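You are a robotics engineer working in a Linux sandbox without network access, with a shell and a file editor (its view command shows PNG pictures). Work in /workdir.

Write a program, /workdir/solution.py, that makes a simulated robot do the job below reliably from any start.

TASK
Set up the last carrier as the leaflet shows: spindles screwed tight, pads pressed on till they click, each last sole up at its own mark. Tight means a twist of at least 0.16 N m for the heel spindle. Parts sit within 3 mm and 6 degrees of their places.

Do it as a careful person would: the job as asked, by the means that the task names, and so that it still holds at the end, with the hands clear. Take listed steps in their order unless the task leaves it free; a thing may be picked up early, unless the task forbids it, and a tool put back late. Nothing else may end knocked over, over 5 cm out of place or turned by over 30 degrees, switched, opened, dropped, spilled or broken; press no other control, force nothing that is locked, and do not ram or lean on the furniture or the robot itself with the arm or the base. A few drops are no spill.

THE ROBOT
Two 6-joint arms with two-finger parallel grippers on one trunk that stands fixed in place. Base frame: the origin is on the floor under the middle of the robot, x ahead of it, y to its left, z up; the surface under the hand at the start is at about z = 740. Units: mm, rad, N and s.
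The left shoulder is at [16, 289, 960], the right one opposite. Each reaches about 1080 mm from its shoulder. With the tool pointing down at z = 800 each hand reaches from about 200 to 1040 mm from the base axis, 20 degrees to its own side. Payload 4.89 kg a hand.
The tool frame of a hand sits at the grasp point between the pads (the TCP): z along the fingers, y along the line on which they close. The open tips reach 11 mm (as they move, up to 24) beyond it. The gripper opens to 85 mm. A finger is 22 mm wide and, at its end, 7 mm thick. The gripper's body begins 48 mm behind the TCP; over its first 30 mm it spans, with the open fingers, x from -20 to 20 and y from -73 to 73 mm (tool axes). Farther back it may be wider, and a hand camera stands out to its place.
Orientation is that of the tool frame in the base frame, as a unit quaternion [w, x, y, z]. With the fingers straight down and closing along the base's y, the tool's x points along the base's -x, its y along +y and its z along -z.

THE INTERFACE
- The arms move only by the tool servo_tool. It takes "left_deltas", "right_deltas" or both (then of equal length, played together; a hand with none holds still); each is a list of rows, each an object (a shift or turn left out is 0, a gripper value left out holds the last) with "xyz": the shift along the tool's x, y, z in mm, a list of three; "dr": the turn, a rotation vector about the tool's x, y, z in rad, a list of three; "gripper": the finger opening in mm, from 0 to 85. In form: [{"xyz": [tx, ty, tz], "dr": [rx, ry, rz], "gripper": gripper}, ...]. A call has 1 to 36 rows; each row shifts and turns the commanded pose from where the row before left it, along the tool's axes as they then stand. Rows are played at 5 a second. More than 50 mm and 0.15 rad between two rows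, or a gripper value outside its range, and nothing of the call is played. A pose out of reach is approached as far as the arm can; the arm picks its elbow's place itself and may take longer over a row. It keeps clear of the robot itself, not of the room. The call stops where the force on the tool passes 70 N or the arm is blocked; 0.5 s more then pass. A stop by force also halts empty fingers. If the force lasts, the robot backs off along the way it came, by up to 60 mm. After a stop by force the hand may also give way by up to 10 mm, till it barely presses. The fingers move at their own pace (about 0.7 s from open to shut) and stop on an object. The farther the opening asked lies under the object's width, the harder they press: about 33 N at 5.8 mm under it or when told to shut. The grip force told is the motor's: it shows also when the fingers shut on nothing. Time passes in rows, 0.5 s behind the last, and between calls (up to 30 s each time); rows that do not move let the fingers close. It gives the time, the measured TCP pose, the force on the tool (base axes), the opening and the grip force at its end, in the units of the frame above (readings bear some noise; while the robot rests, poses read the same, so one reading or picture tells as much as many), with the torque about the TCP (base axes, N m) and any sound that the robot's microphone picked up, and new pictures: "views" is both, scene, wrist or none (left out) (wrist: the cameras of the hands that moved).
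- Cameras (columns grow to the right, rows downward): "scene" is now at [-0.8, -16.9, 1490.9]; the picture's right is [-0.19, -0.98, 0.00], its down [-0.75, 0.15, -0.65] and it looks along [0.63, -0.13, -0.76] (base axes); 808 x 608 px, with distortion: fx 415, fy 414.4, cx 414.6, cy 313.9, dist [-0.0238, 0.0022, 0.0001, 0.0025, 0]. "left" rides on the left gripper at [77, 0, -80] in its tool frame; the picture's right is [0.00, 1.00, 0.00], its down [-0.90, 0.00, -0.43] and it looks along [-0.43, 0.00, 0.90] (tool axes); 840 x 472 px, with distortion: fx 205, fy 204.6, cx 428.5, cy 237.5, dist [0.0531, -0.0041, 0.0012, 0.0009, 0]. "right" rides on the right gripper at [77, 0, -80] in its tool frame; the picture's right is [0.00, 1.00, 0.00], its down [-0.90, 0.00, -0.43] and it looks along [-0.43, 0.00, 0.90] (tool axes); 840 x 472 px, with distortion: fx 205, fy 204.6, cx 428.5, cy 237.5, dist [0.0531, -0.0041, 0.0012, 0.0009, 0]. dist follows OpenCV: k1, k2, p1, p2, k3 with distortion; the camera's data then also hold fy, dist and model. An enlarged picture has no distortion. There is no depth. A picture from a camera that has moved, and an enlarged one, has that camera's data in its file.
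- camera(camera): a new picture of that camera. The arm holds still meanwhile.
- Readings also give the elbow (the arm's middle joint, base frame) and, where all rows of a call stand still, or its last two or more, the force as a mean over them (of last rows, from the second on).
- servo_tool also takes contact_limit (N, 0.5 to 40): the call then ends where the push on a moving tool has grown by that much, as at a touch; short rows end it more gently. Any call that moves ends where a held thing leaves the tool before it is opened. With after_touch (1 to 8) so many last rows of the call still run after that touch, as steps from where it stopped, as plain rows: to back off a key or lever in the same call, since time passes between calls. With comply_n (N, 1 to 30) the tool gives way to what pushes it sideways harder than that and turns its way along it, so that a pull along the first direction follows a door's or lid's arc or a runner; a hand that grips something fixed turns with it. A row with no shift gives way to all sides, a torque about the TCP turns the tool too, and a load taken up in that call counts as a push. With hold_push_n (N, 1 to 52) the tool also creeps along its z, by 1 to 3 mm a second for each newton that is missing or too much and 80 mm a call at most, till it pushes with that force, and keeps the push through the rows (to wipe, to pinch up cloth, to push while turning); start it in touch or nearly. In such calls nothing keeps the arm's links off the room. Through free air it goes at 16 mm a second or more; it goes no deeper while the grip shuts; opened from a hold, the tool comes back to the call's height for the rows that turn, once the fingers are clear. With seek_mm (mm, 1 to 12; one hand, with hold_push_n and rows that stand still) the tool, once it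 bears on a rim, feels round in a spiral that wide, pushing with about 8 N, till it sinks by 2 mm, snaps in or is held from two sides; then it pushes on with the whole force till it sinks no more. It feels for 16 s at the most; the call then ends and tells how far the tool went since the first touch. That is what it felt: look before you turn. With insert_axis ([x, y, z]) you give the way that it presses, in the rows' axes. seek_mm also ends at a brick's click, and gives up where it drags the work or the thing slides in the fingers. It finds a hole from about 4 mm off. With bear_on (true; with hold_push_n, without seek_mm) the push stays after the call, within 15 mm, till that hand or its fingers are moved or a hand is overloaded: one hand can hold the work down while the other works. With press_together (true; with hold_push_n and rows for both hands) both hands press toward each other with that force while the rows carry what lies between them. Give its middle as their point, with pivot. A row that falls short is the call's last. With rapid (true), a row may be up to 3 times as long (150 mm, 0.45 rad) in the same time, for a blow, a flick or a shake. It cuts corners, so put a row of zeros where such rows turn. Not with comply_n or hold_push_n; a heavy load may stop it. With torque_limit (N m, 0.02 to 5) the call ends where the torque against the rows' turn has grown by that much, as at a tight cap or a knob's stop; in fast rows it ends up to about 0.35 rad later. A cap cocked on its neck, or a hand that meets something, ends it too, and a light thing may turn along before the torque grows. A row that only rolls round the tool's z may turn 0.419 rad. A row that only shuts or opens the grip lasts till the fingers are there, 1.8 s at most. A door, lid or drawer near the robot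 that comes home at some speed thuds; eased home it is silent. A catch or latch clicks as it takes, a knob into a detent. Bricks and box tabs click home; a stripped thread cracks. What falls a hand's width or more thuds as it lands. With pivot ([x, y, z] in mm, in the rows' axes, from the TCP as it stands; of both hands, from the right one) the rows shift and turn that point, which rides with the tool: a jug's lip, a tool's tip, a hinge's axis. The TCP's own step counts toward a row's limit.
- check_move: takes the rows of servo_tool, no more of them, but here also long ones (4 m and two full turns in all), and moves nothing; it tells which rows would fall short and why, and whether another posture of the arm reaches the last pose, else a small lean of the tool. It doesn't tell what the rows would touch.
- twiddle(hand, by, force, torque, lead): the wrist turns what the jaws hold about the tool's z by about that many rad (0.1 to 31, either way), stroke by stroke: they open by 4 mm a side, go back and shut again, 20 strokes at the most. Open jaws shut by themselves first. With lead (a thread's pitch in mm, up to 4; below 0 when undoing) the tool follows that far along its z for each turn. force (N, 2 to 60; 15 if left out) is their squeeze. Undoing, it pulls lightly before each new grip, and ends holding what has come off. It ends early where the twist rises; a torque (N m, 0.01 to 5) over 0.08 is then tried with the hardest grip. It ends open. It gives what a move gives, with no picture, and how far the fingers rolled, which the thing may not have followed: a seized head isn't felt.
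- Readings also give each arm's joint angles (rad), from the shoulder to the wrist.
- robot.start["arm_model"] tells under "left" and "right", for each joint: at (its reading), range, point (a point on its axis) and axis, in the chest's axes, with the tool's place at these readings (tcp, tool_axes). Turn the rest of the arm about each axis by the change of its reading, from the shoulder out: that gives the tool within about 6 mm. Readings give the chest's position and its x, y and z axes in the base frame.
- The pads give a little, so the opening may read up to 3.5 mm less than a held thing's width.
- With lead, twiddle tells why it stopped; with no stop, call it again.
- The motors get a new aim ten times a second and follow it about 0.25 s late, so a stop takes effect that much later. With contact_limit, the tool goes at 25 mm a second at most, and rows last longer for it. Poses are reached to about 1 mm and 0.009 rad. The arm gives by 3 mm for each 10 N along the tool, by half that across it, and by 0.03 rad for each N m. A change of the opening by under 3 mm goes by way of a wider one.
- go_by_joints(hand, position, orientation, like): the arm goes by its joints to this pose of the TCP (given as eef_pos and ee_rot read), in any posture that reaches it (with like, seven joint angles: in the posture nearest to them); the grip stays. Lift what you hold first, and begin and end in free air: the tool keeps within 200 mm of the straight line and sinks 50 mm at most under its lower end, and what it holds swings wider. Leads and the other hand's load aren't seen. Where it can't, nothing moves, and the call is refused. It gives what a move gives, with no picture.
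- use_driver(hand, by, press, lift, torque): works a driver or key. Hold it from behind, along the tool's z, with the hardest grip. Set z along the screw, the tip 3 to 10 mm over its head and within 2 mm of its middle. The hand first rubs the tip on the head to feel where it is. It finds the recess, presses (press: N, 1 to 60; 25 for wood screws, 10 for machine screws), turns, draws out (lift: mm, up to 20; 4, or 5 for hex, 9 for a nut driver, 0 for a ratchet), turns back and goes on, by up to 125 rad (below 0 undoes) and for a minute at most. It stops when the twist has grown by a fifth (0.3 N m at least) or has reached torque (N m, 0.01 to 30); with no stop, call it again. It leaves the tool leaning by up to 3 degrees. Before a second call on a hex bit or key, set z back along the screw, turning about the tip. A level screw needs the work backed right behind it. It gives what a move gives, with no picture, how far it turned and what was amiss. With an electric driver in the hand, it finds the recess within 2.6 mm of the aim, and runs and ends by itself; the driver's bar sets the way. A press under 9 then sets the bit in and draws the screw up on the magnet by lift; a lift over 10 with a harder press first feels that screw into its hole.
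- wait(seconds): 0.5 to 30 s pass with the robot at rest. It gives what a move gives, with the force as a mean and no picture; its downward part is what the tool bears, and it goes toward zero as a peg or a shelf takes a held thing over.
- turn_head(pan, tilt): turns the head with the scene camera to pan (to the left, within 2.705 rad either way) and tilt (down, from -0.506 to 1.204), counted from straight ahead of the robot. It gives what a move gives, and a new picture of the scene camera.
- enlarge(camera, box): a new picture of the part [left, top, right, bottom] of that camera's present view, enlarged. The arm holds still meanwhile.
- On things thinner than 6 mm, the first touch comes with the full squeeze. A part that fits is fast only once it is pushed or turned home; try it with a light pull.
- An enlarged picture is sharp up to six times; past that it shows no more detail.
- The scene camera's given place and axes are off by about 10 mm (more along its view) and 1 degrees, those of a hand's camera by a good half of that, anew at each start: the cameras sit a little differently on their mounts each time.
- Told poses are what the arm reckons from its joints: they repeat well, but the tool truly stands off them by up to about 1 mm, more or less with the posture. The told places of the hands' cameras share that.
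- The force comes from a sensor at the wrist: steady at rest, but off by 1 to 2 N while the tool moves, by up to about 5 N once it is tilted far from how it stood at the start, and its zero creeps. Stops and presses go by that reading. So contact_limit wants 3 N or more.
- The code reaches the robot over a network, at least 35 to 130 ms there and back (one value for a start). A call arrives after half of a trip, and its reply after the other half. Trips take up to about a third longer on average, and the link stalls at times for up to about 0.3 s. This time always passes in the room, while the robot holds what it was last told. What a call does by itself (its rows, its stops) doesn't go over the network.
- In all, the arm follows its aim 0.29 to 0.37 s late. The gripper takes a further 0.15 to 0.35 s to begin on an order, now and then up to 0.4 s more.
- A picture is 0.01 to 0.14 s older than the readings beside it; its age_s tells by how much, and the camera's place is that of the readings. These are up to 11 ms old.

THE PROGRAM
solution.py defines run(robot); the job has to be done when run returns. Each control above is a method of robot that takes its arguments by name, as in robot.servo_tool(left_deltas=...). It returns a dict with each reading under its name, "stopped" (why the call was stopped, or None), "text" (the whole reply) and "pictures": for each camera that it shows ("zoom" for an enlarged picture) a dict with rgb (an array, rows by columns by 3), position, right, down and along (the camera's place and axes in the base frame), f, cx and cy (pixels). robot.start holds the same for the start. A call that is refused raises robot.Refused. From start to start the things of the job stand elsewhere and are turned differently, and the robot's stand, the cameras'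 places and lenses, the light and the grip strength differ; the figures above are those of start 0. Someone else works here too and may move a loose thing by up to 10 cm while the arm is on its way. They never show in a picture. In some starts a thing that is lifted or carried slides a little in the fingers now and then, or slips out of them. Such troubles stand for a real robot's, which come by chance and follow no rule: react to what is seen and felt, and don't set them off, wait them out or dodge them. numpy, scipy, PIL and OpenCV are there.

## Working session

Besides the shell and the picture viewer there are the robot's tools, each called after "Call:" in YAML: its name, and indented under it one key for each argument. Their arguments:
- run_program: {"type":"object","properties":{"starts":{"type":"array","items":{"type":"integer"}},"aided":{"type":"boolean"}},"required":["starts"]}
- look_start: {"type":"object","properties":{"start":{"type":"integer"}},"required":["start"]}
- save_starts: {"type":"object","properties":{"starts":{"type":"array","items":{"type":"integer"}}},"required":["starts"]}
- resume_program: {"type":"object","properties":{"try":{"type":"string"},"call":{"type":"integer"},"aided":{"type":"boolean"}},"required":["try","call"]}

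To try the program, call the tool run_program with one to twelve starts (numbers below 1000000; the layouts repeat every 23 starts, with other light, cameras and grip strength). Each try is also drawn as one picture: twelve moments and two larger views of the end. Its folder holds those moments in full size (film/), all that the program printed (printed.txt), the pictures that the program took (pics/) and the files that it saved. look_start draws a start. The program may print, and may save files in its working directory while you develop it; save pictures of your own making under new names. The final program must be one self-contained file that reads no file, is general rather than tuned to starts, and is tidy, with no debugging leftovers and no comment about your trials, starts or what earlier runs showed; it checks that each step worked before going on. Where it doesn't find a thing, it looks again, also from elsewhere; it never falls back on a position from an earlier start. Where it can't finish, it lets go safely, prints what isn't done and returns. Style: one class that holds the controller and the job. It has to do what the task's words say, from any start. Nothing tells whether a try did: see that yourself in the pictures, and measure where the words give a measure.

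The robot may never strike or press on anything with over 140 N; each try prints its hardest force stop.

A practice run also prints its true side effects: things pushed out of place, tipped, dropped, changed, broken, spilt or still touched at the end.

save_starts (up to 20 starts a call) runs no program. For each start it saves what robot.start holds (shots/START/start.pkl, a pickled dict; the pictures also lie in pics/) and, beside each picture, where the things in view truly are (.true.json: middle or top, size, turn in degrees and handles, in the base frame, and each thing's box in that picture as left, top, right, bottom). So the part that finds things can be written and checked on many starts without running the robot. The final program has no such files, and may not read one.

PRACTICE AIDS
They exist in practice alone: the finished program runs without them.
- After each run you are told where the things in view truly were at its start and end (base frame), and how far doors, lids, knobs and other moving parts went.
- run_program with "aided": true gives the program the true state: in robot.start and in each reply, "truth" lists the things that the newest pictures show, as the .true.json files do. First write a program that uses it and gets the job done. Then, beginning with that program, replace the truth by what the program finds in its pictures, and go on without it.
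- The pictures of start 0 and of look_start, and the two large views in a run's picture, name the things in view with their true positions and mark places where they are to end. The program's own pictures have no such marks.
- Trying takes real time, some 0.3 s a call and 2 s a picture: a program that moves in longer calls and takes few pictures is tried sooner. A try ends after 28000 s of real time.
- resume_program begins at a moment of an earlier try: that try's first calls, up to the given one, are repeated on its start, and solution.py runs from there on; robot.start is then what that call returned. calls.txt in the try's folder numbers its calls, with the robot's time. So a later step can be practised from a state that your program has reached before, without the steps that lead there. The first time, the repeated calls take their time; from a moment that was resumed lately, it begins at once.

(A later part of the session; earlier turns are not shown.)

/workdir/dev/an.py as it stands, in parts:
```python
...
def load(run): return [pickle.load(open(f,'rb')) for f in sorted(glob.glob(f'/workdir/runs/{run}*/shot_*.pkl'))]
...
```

View /workdir/pics/s90.png

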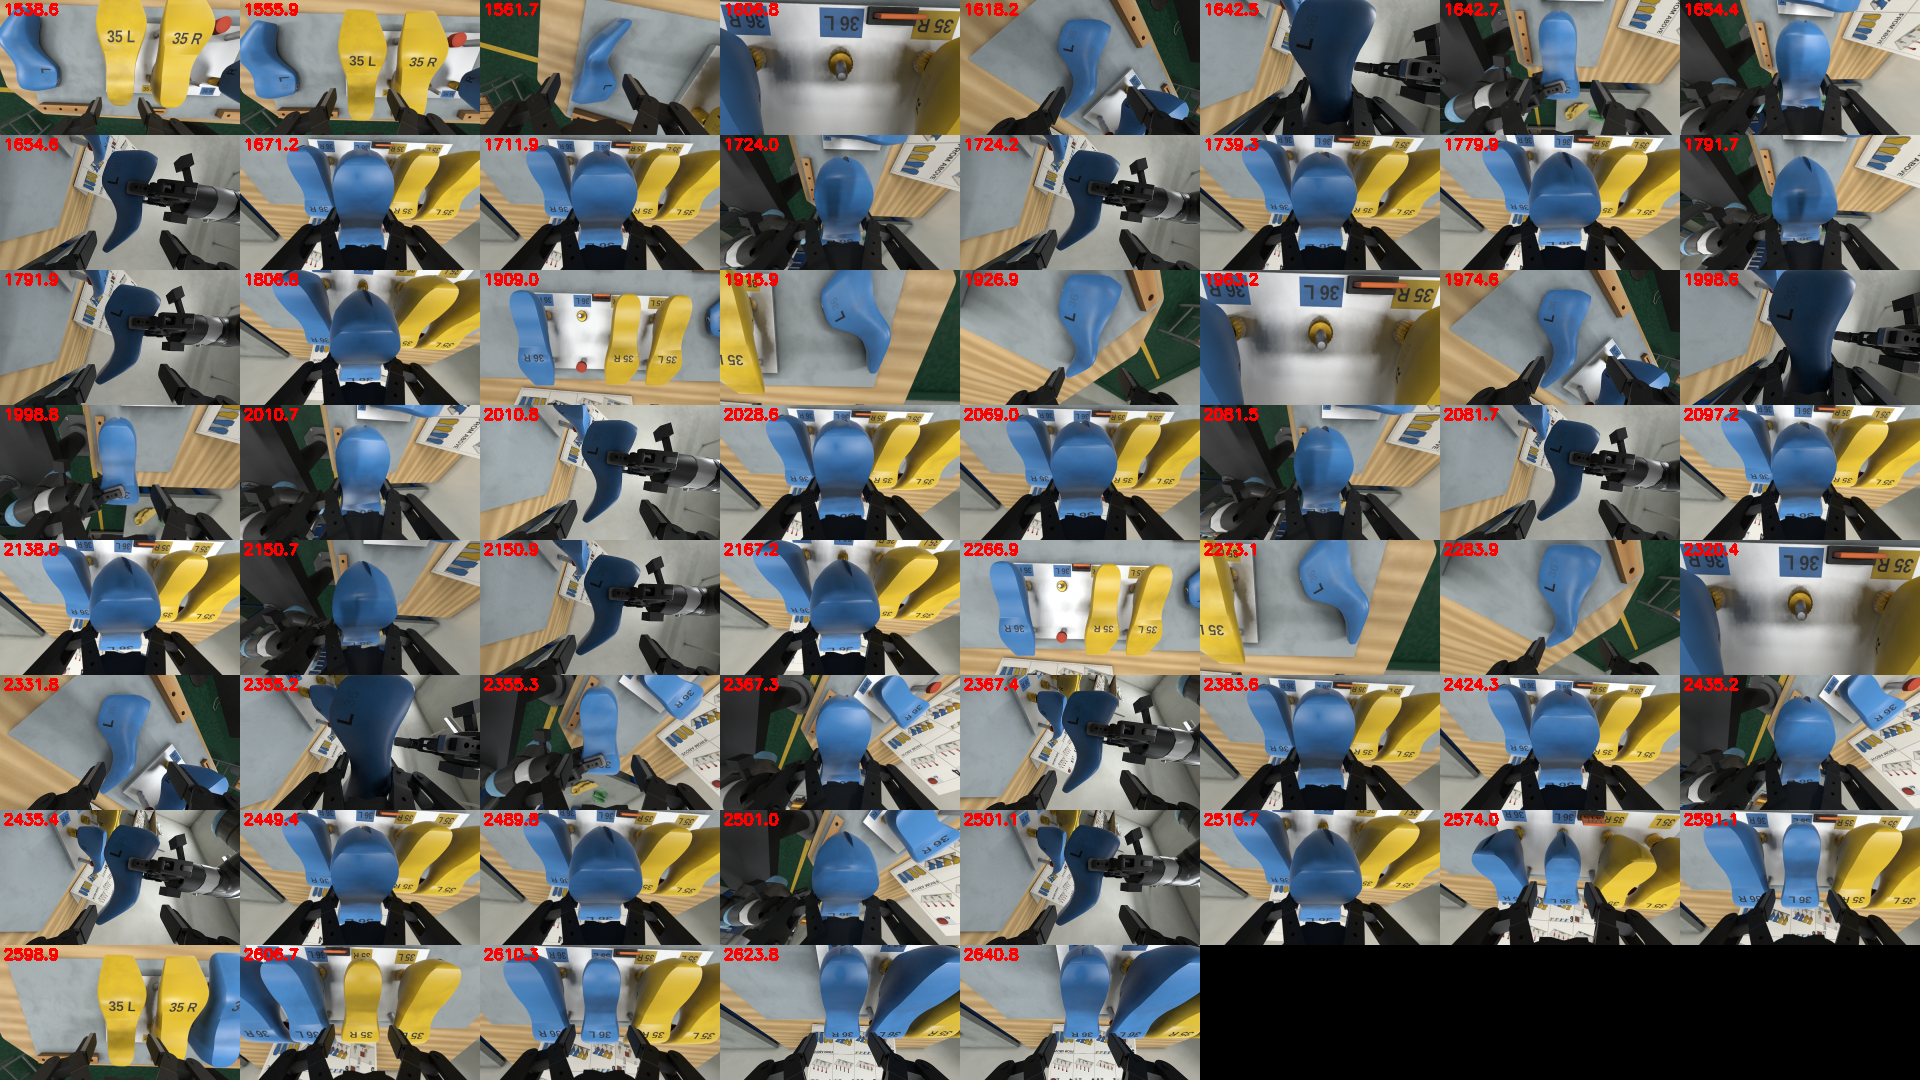

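View /workdir/pics/endA.png

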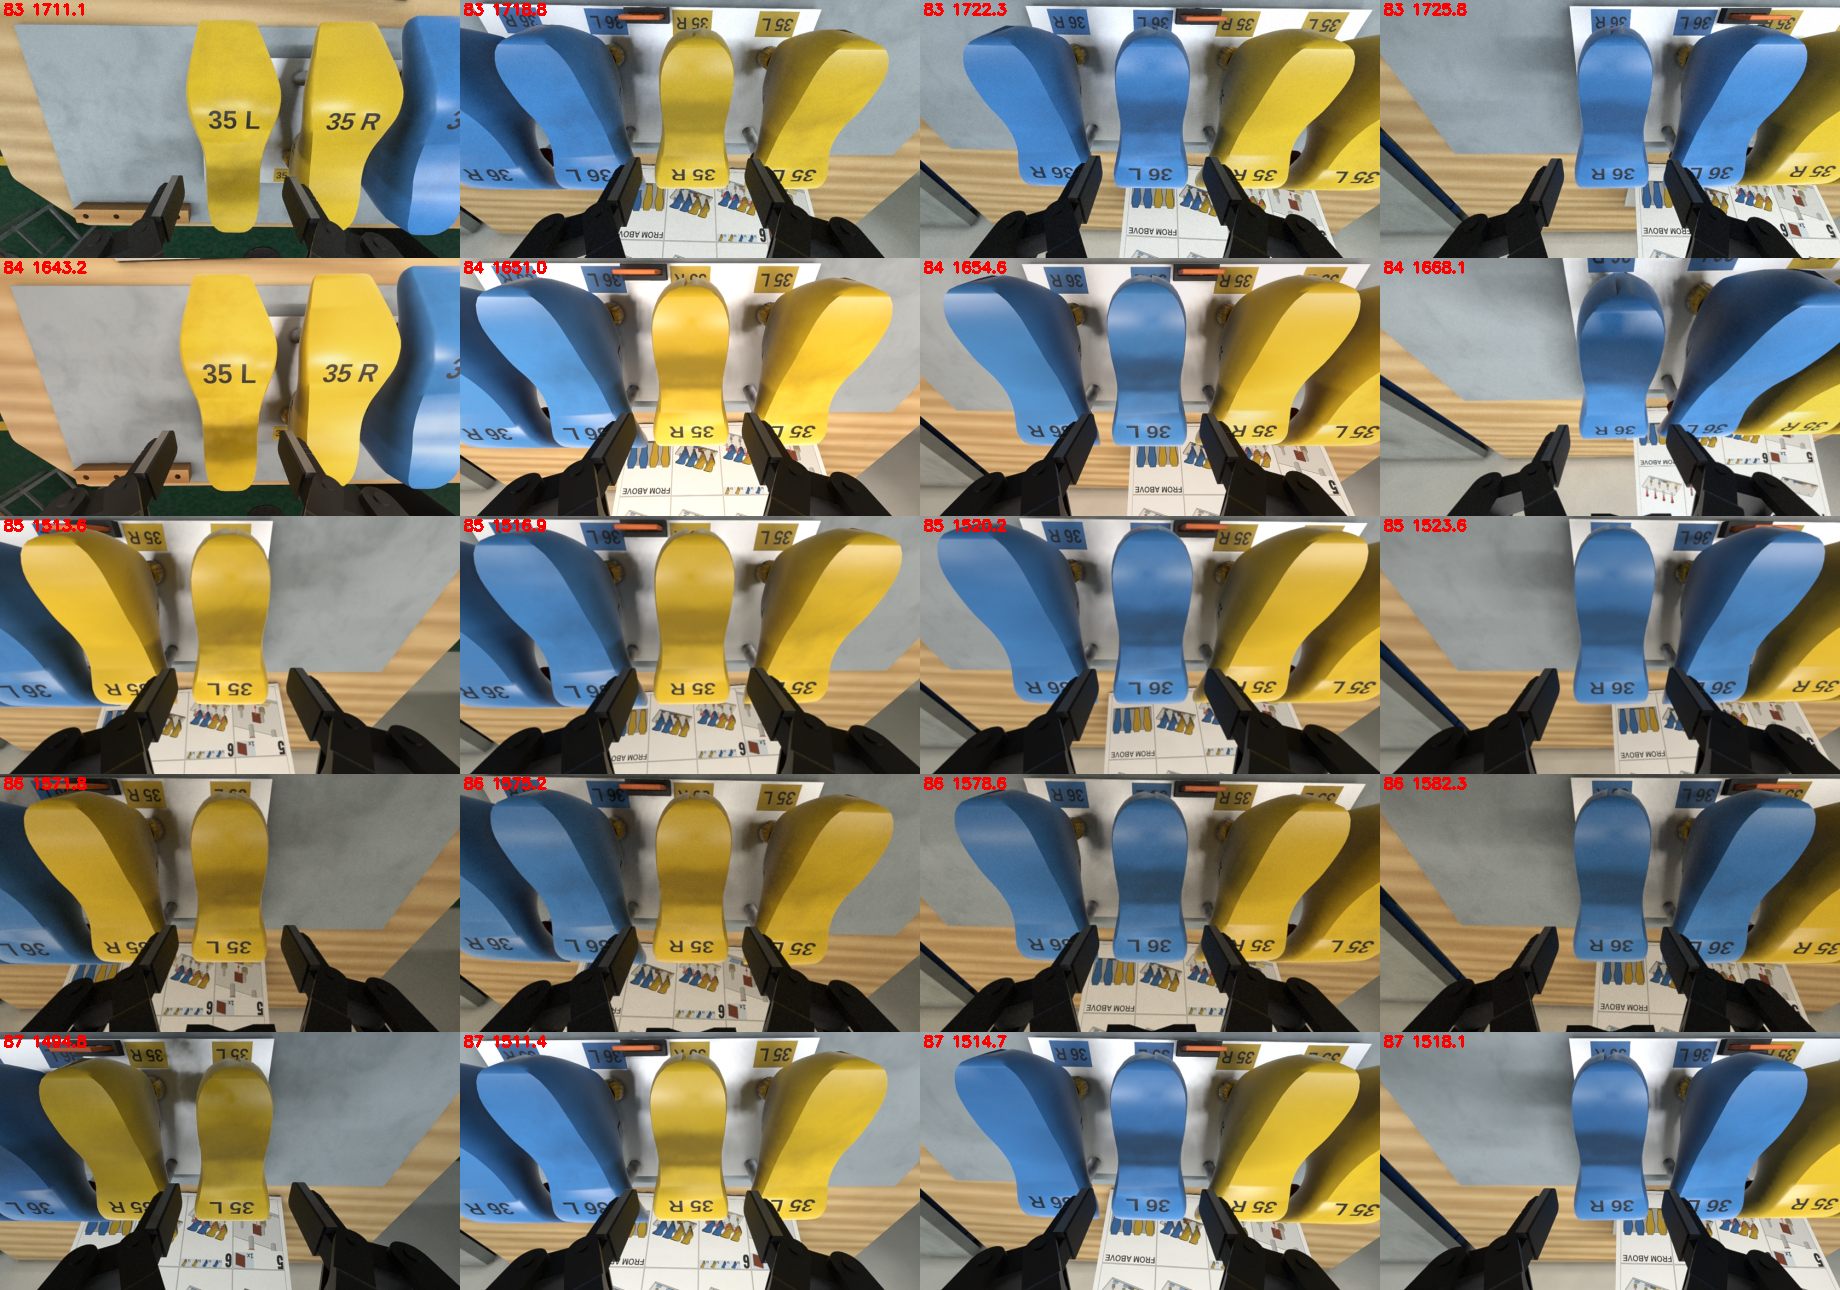

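View /workdir/pics/endB.png

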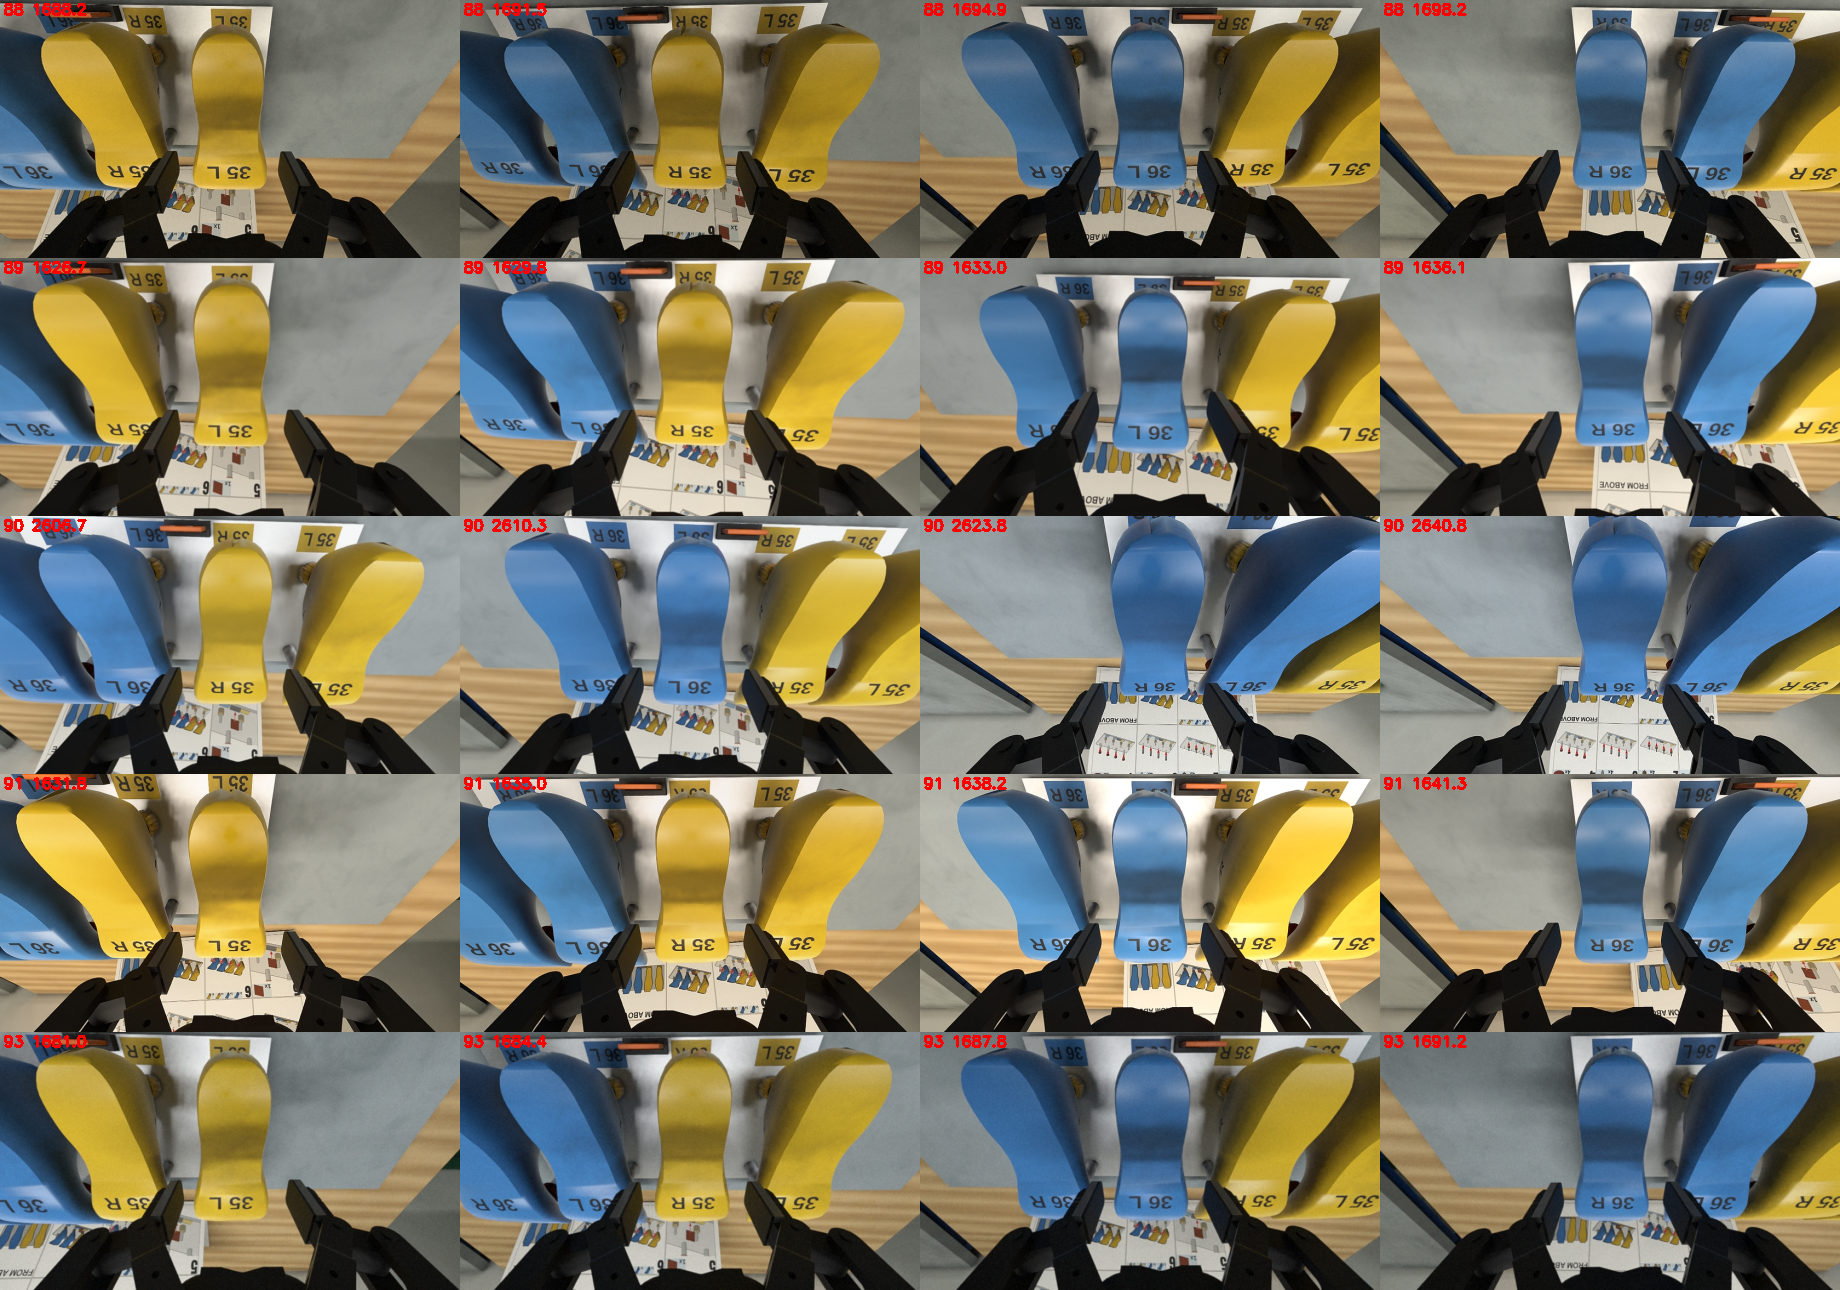

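```bash
cd /workdir && python3 - <<'E'
import glob,json,cv2,numpy as np
P={83:(536,490),84:(536,540),85:(761,-139),86:(761,-68),87:(700,-71),88:(797,-33),89:(797,-33),90:(538,536),91:(834,-8),93:(797,-33)}
rows=[]
for s,p in P.items():
    fs=sorted(glob.glob(f'runs/040_start{s}/pics/*_zoom.json'),key=lambda f:int(f.split('/')[-1].split('_')[0]))
    ts=[float(l.split()[1]) for l in open(f'runs/040_start{s}/calls.txt') if 'enlarge' in l]
    hits=[]
    for i,(f,t) in enumerate(zip(fs,ts)):
        d=json.load(open(f)); c=np.array(d['position'])
        if t>130 and np.linalg.norm(c[:2]-p)<25 and c[2]>1150: hits.append((i,t))
    print(s,len(fs),'whole-plate looks after a trouble:',hits)
def sheet(s,out):
    fs=sorted(glob.glob(f'runs/040_start{s}/pics/*_zoom.png'),key=lambda f:int(f.split('/')[-1].split('_')[0]))
    ts=[l.split()[1] for l in open(f'runs/040_start{s}/calls.txt') if 'enlarge' in l]
    ims=[]
    for f,t in zip(fs,ts):
        if float(t)<120: continue
        im=cv2.resize(cv2.imread(f),(190,107),interpolation=cv2.INTER_AREA); cv2.putText(im,t,(3,12),0,0.4,(0,0,255),1); ims.append(im)
    while len(ims)%10: ims.append(np.zeros_like(ims[0]))
    cv2.imwrite(out,np.vstack([np.hstack(ims[i:i+10]) for i in range(0,len(ims),10)]))
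for s in P: sheet(s,f'pics/all{s}.png')
E
cmp solution.py runs/040_start93/solution.py && echo same; grep -nE "^class |^def run|^import|^from" solution.py; grep -niE "#.*(trial|start [0-9]|run [0-9]|debug|todo)" solution.py
```

```text
83 95 whole-plate looks after a trouble: []
84 100 whole-plate looks after a trouble: []
85 96 whole-plate looks after a trouble: []
86 97 whole-plate looks after a trouble: []
87 92 whole-plate looks after a trouble: []
88 106 whole-plate looks after a trouble: [(25, 531.4)]
89 105 whole-plate looks after a trouble: [(41, 892.2)]
90 152 whole-plate looks after a trouble: []
91 101 whole-plate looks after a trouble: []
93 101 whole-plate looks after a trouble: []
same
6:import itertools
7:from functools import partial
8:from types import SimpleNamespace as Record
10:import cv2
11:import numpy as np
12:from scipy.interpolate import CubicSpline, PchipInterpolator
13:from scipy.optimize import least_squares
14:from scipy.spatial import KDTree
15:from scipy.spatial.distance import cdist
16:from scipy.spatial.transform import Rotation
329:class LastCarrierJob:
2241:def run(robot):
```

```bash
cd /workdir && python3 - <<'E'
import glob,json,numpy as np
P={83:(536,490),84:(536,540),85:(761,-139),86:(761,-68),87:(700,-71),88:(797,-33),89:(797,-33),90:(538,536),91:(834,-8),93:(797,-33)}
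for s,p in P.items():
    fs=sorted(glob.glob(f'runs/040_start{s}/pics/*_zoom.json'),key=lambda f:int(f.split('/')[-1].split('_')[0]))
    ts=[float(l.split()[1]) for l in open(f'runs/040_start{s}/calls.txt') if 'enlarge' in l]
    hits=[]
    for f,t in zip(fs,ts):
        d=json.load(open(f)); c=np.array(d['position']); r=np.linalg.norm(c-[*p,763])
        if t>130 and 390<r<620 and np.linalg.norm(c[:2]-p)<260 and d['along'][2]<-0.6: hits.append((t,int(r),int(d['f'])))
    print(s,hits)
E
```

```text
83 [(1641.0, 436, 343)]
84 [(1559.2, 436, 325)]
85 [(1054.5, 448, 317), (1150.4, 448, 315)]
86 [(1053.2, 438, 332), (1156.4, 433, 330)]
87 [(1056.1, 440, 326), (1156.0, 439, 329), (1268.6, 432, 328)]
88 [(531.4, 417, 470), (1154.4, 436, 352), (1287.2, 437, 354)]
89 [(892.2, 417, 450), (1127.3, 434, 328), (1278.0, 435, 328), (1494.8, 391, 451)]
90 [(992.0, 412, 468), (1082.0, 418, 462), (1642.7, 437, 344), (1909.0, 418, 462), (1998.8, 448, 344), (2010.7, 393, 240), (2266.9, 419, 464)]
91 [(1107.6, 436, 339), (1198.7, 436, 339)]
93 [(1182.4, 439, 344), (1289.7, 439, 338), (1537.8, 390, 462)]
```

View /workdir/pics/all88.png

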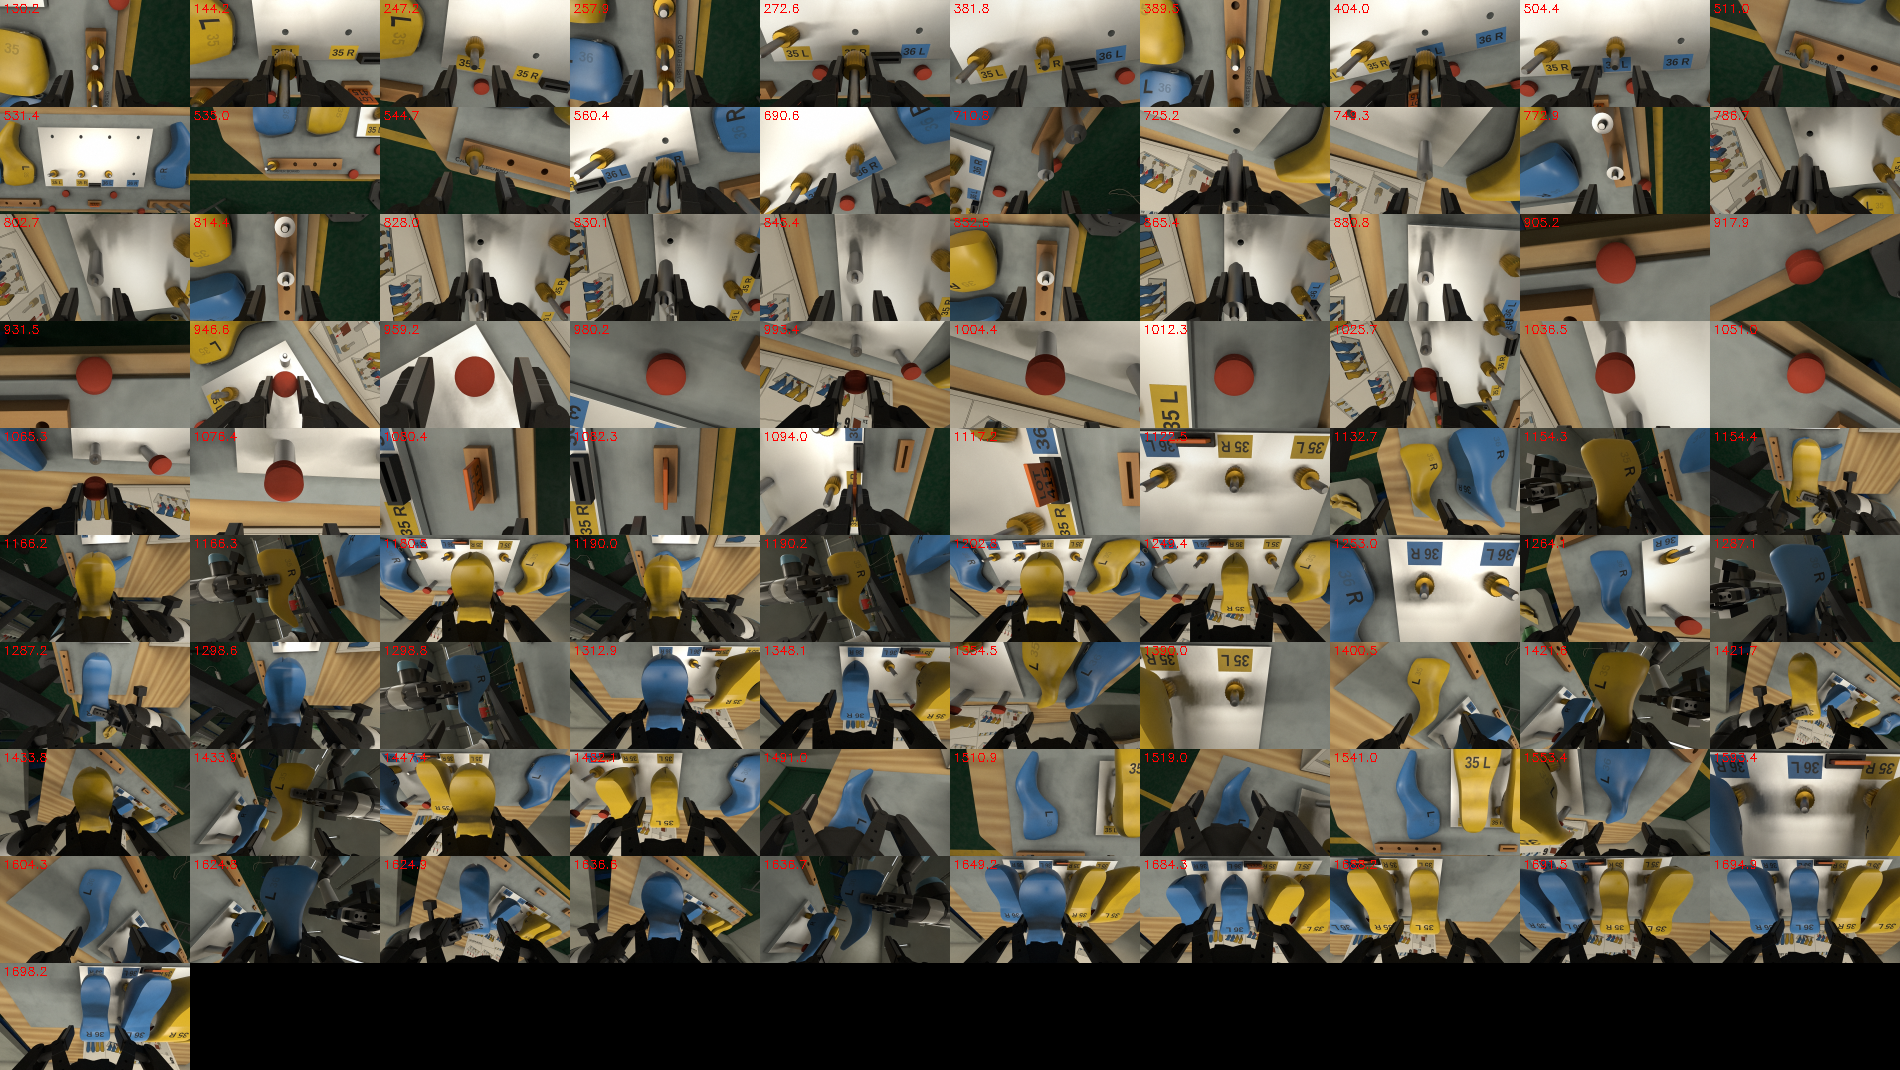

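View /workdir/pics/all89.png

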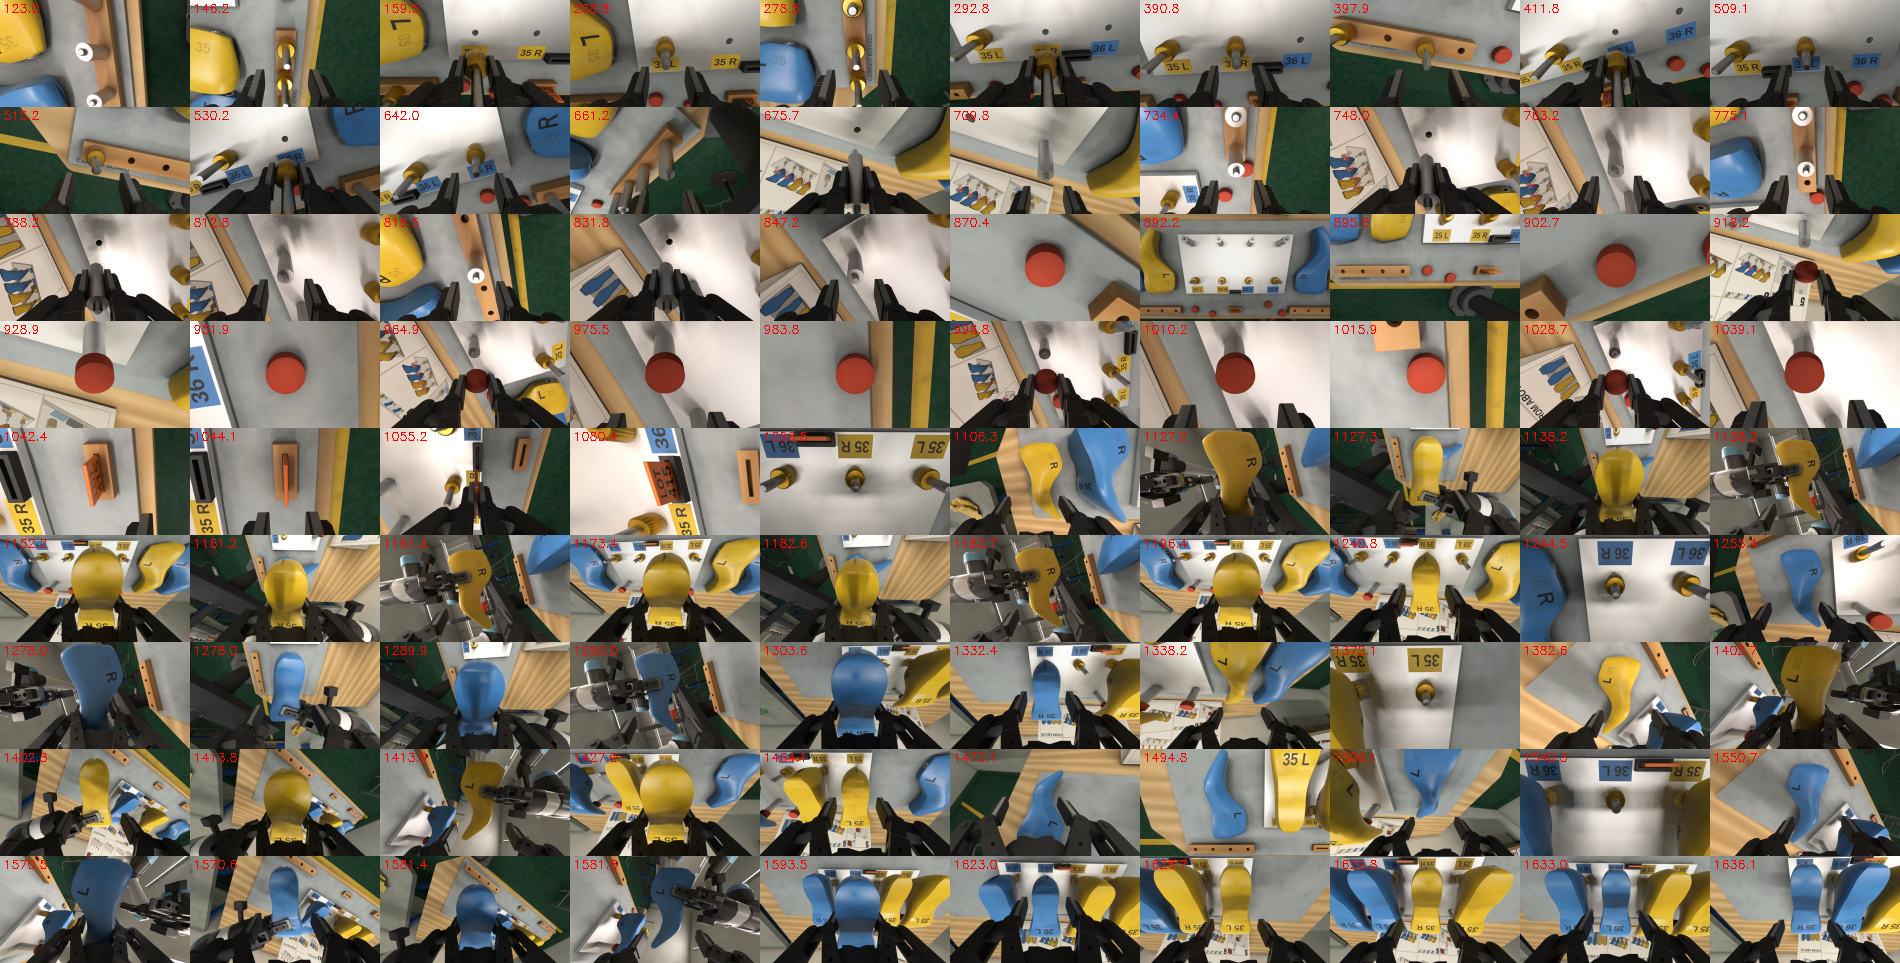

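```bash
cd /workdir && python3 - <<'E'
import glob,cv2,numpy as np
s=90
fs=sorted(glob.glob(f'runs/040_start{s}/pics/*_zoom.png'),key=lambda f:int(f.split('/')[-1].split('_')[0]))
ts=[l.split()[1] for l in open(f'runs/040_start{s}/calls.txt') if 'enlarge' in l]
ims=[]
for f,t in zip(fs,ts):
    if not 900<float(t)<1190: continue
    im=cv2.resize(cv2.imread(f),(320,180),interpolation=cv2.INTER_AREA); cv2.putText(im,t,(3,14),0,0.5,(0,0,255),2); ims.append(im)
while len(ims)%6: ims.append(np.zeros_like(ims[0]))
cv2.imwrite('pics/s90b.png',np.vstack([np.hstack(ims[i:i+6]) for i in range(0,len(ims),6)]))
E
```

```text
(no output)
```

View /workdir/pics/s90b.png

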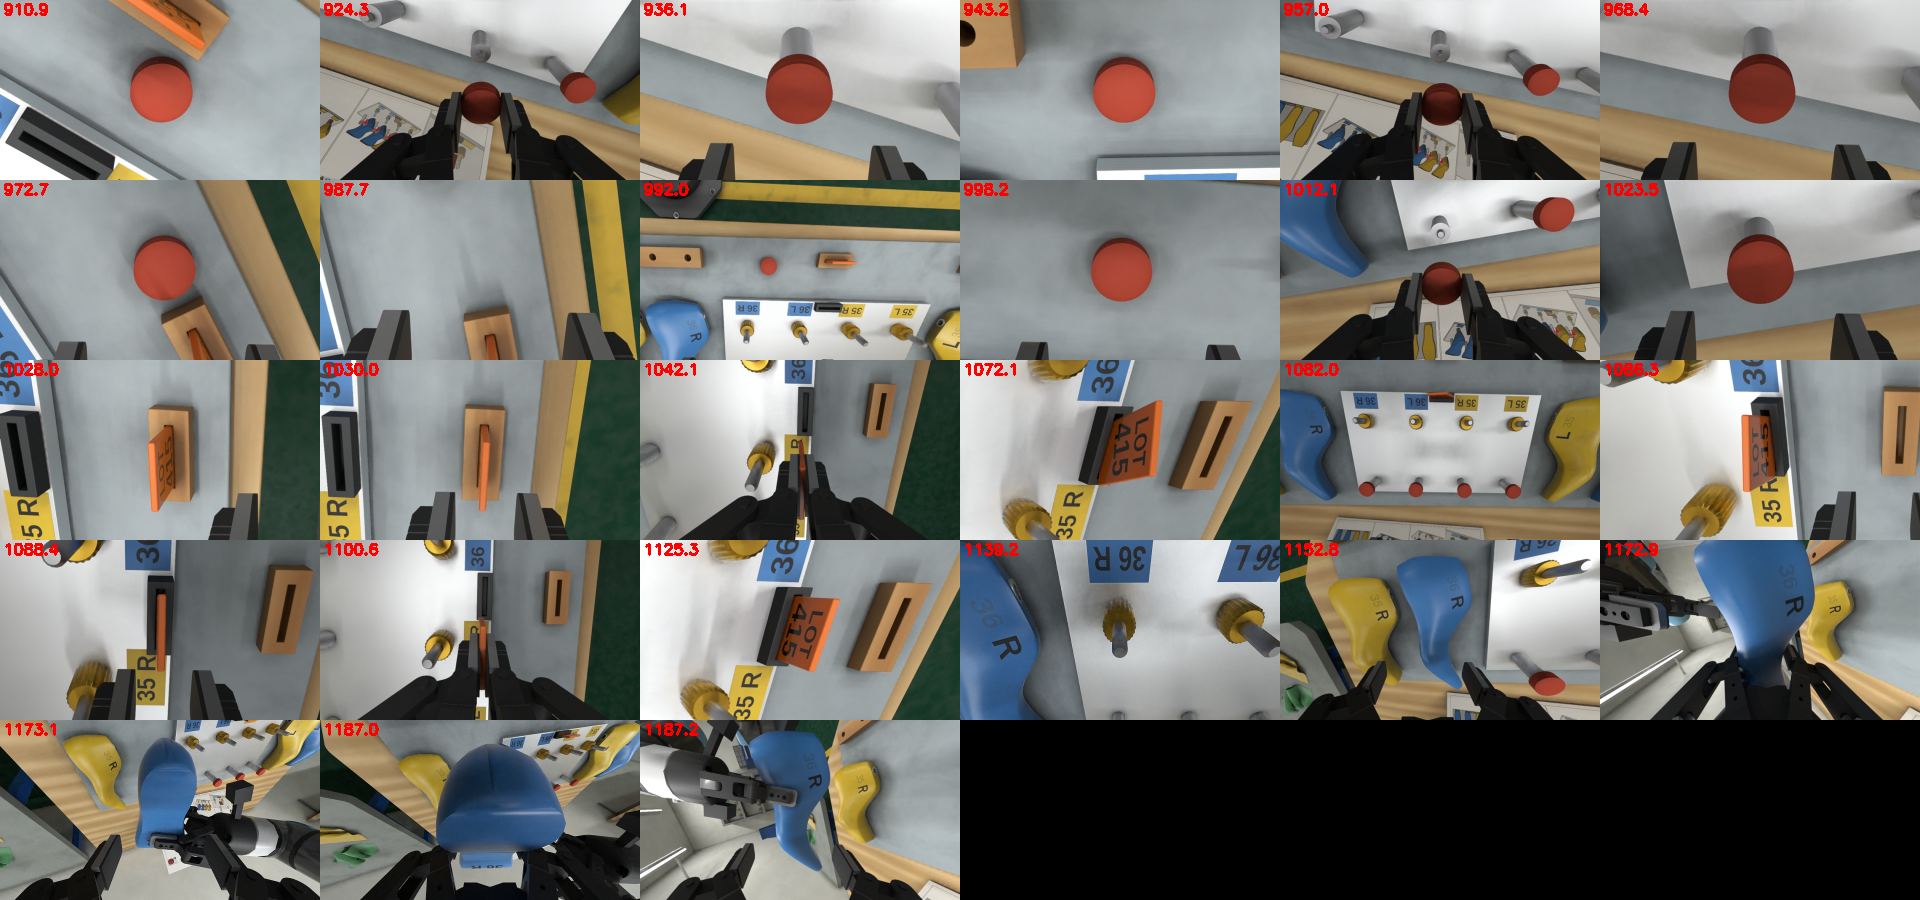

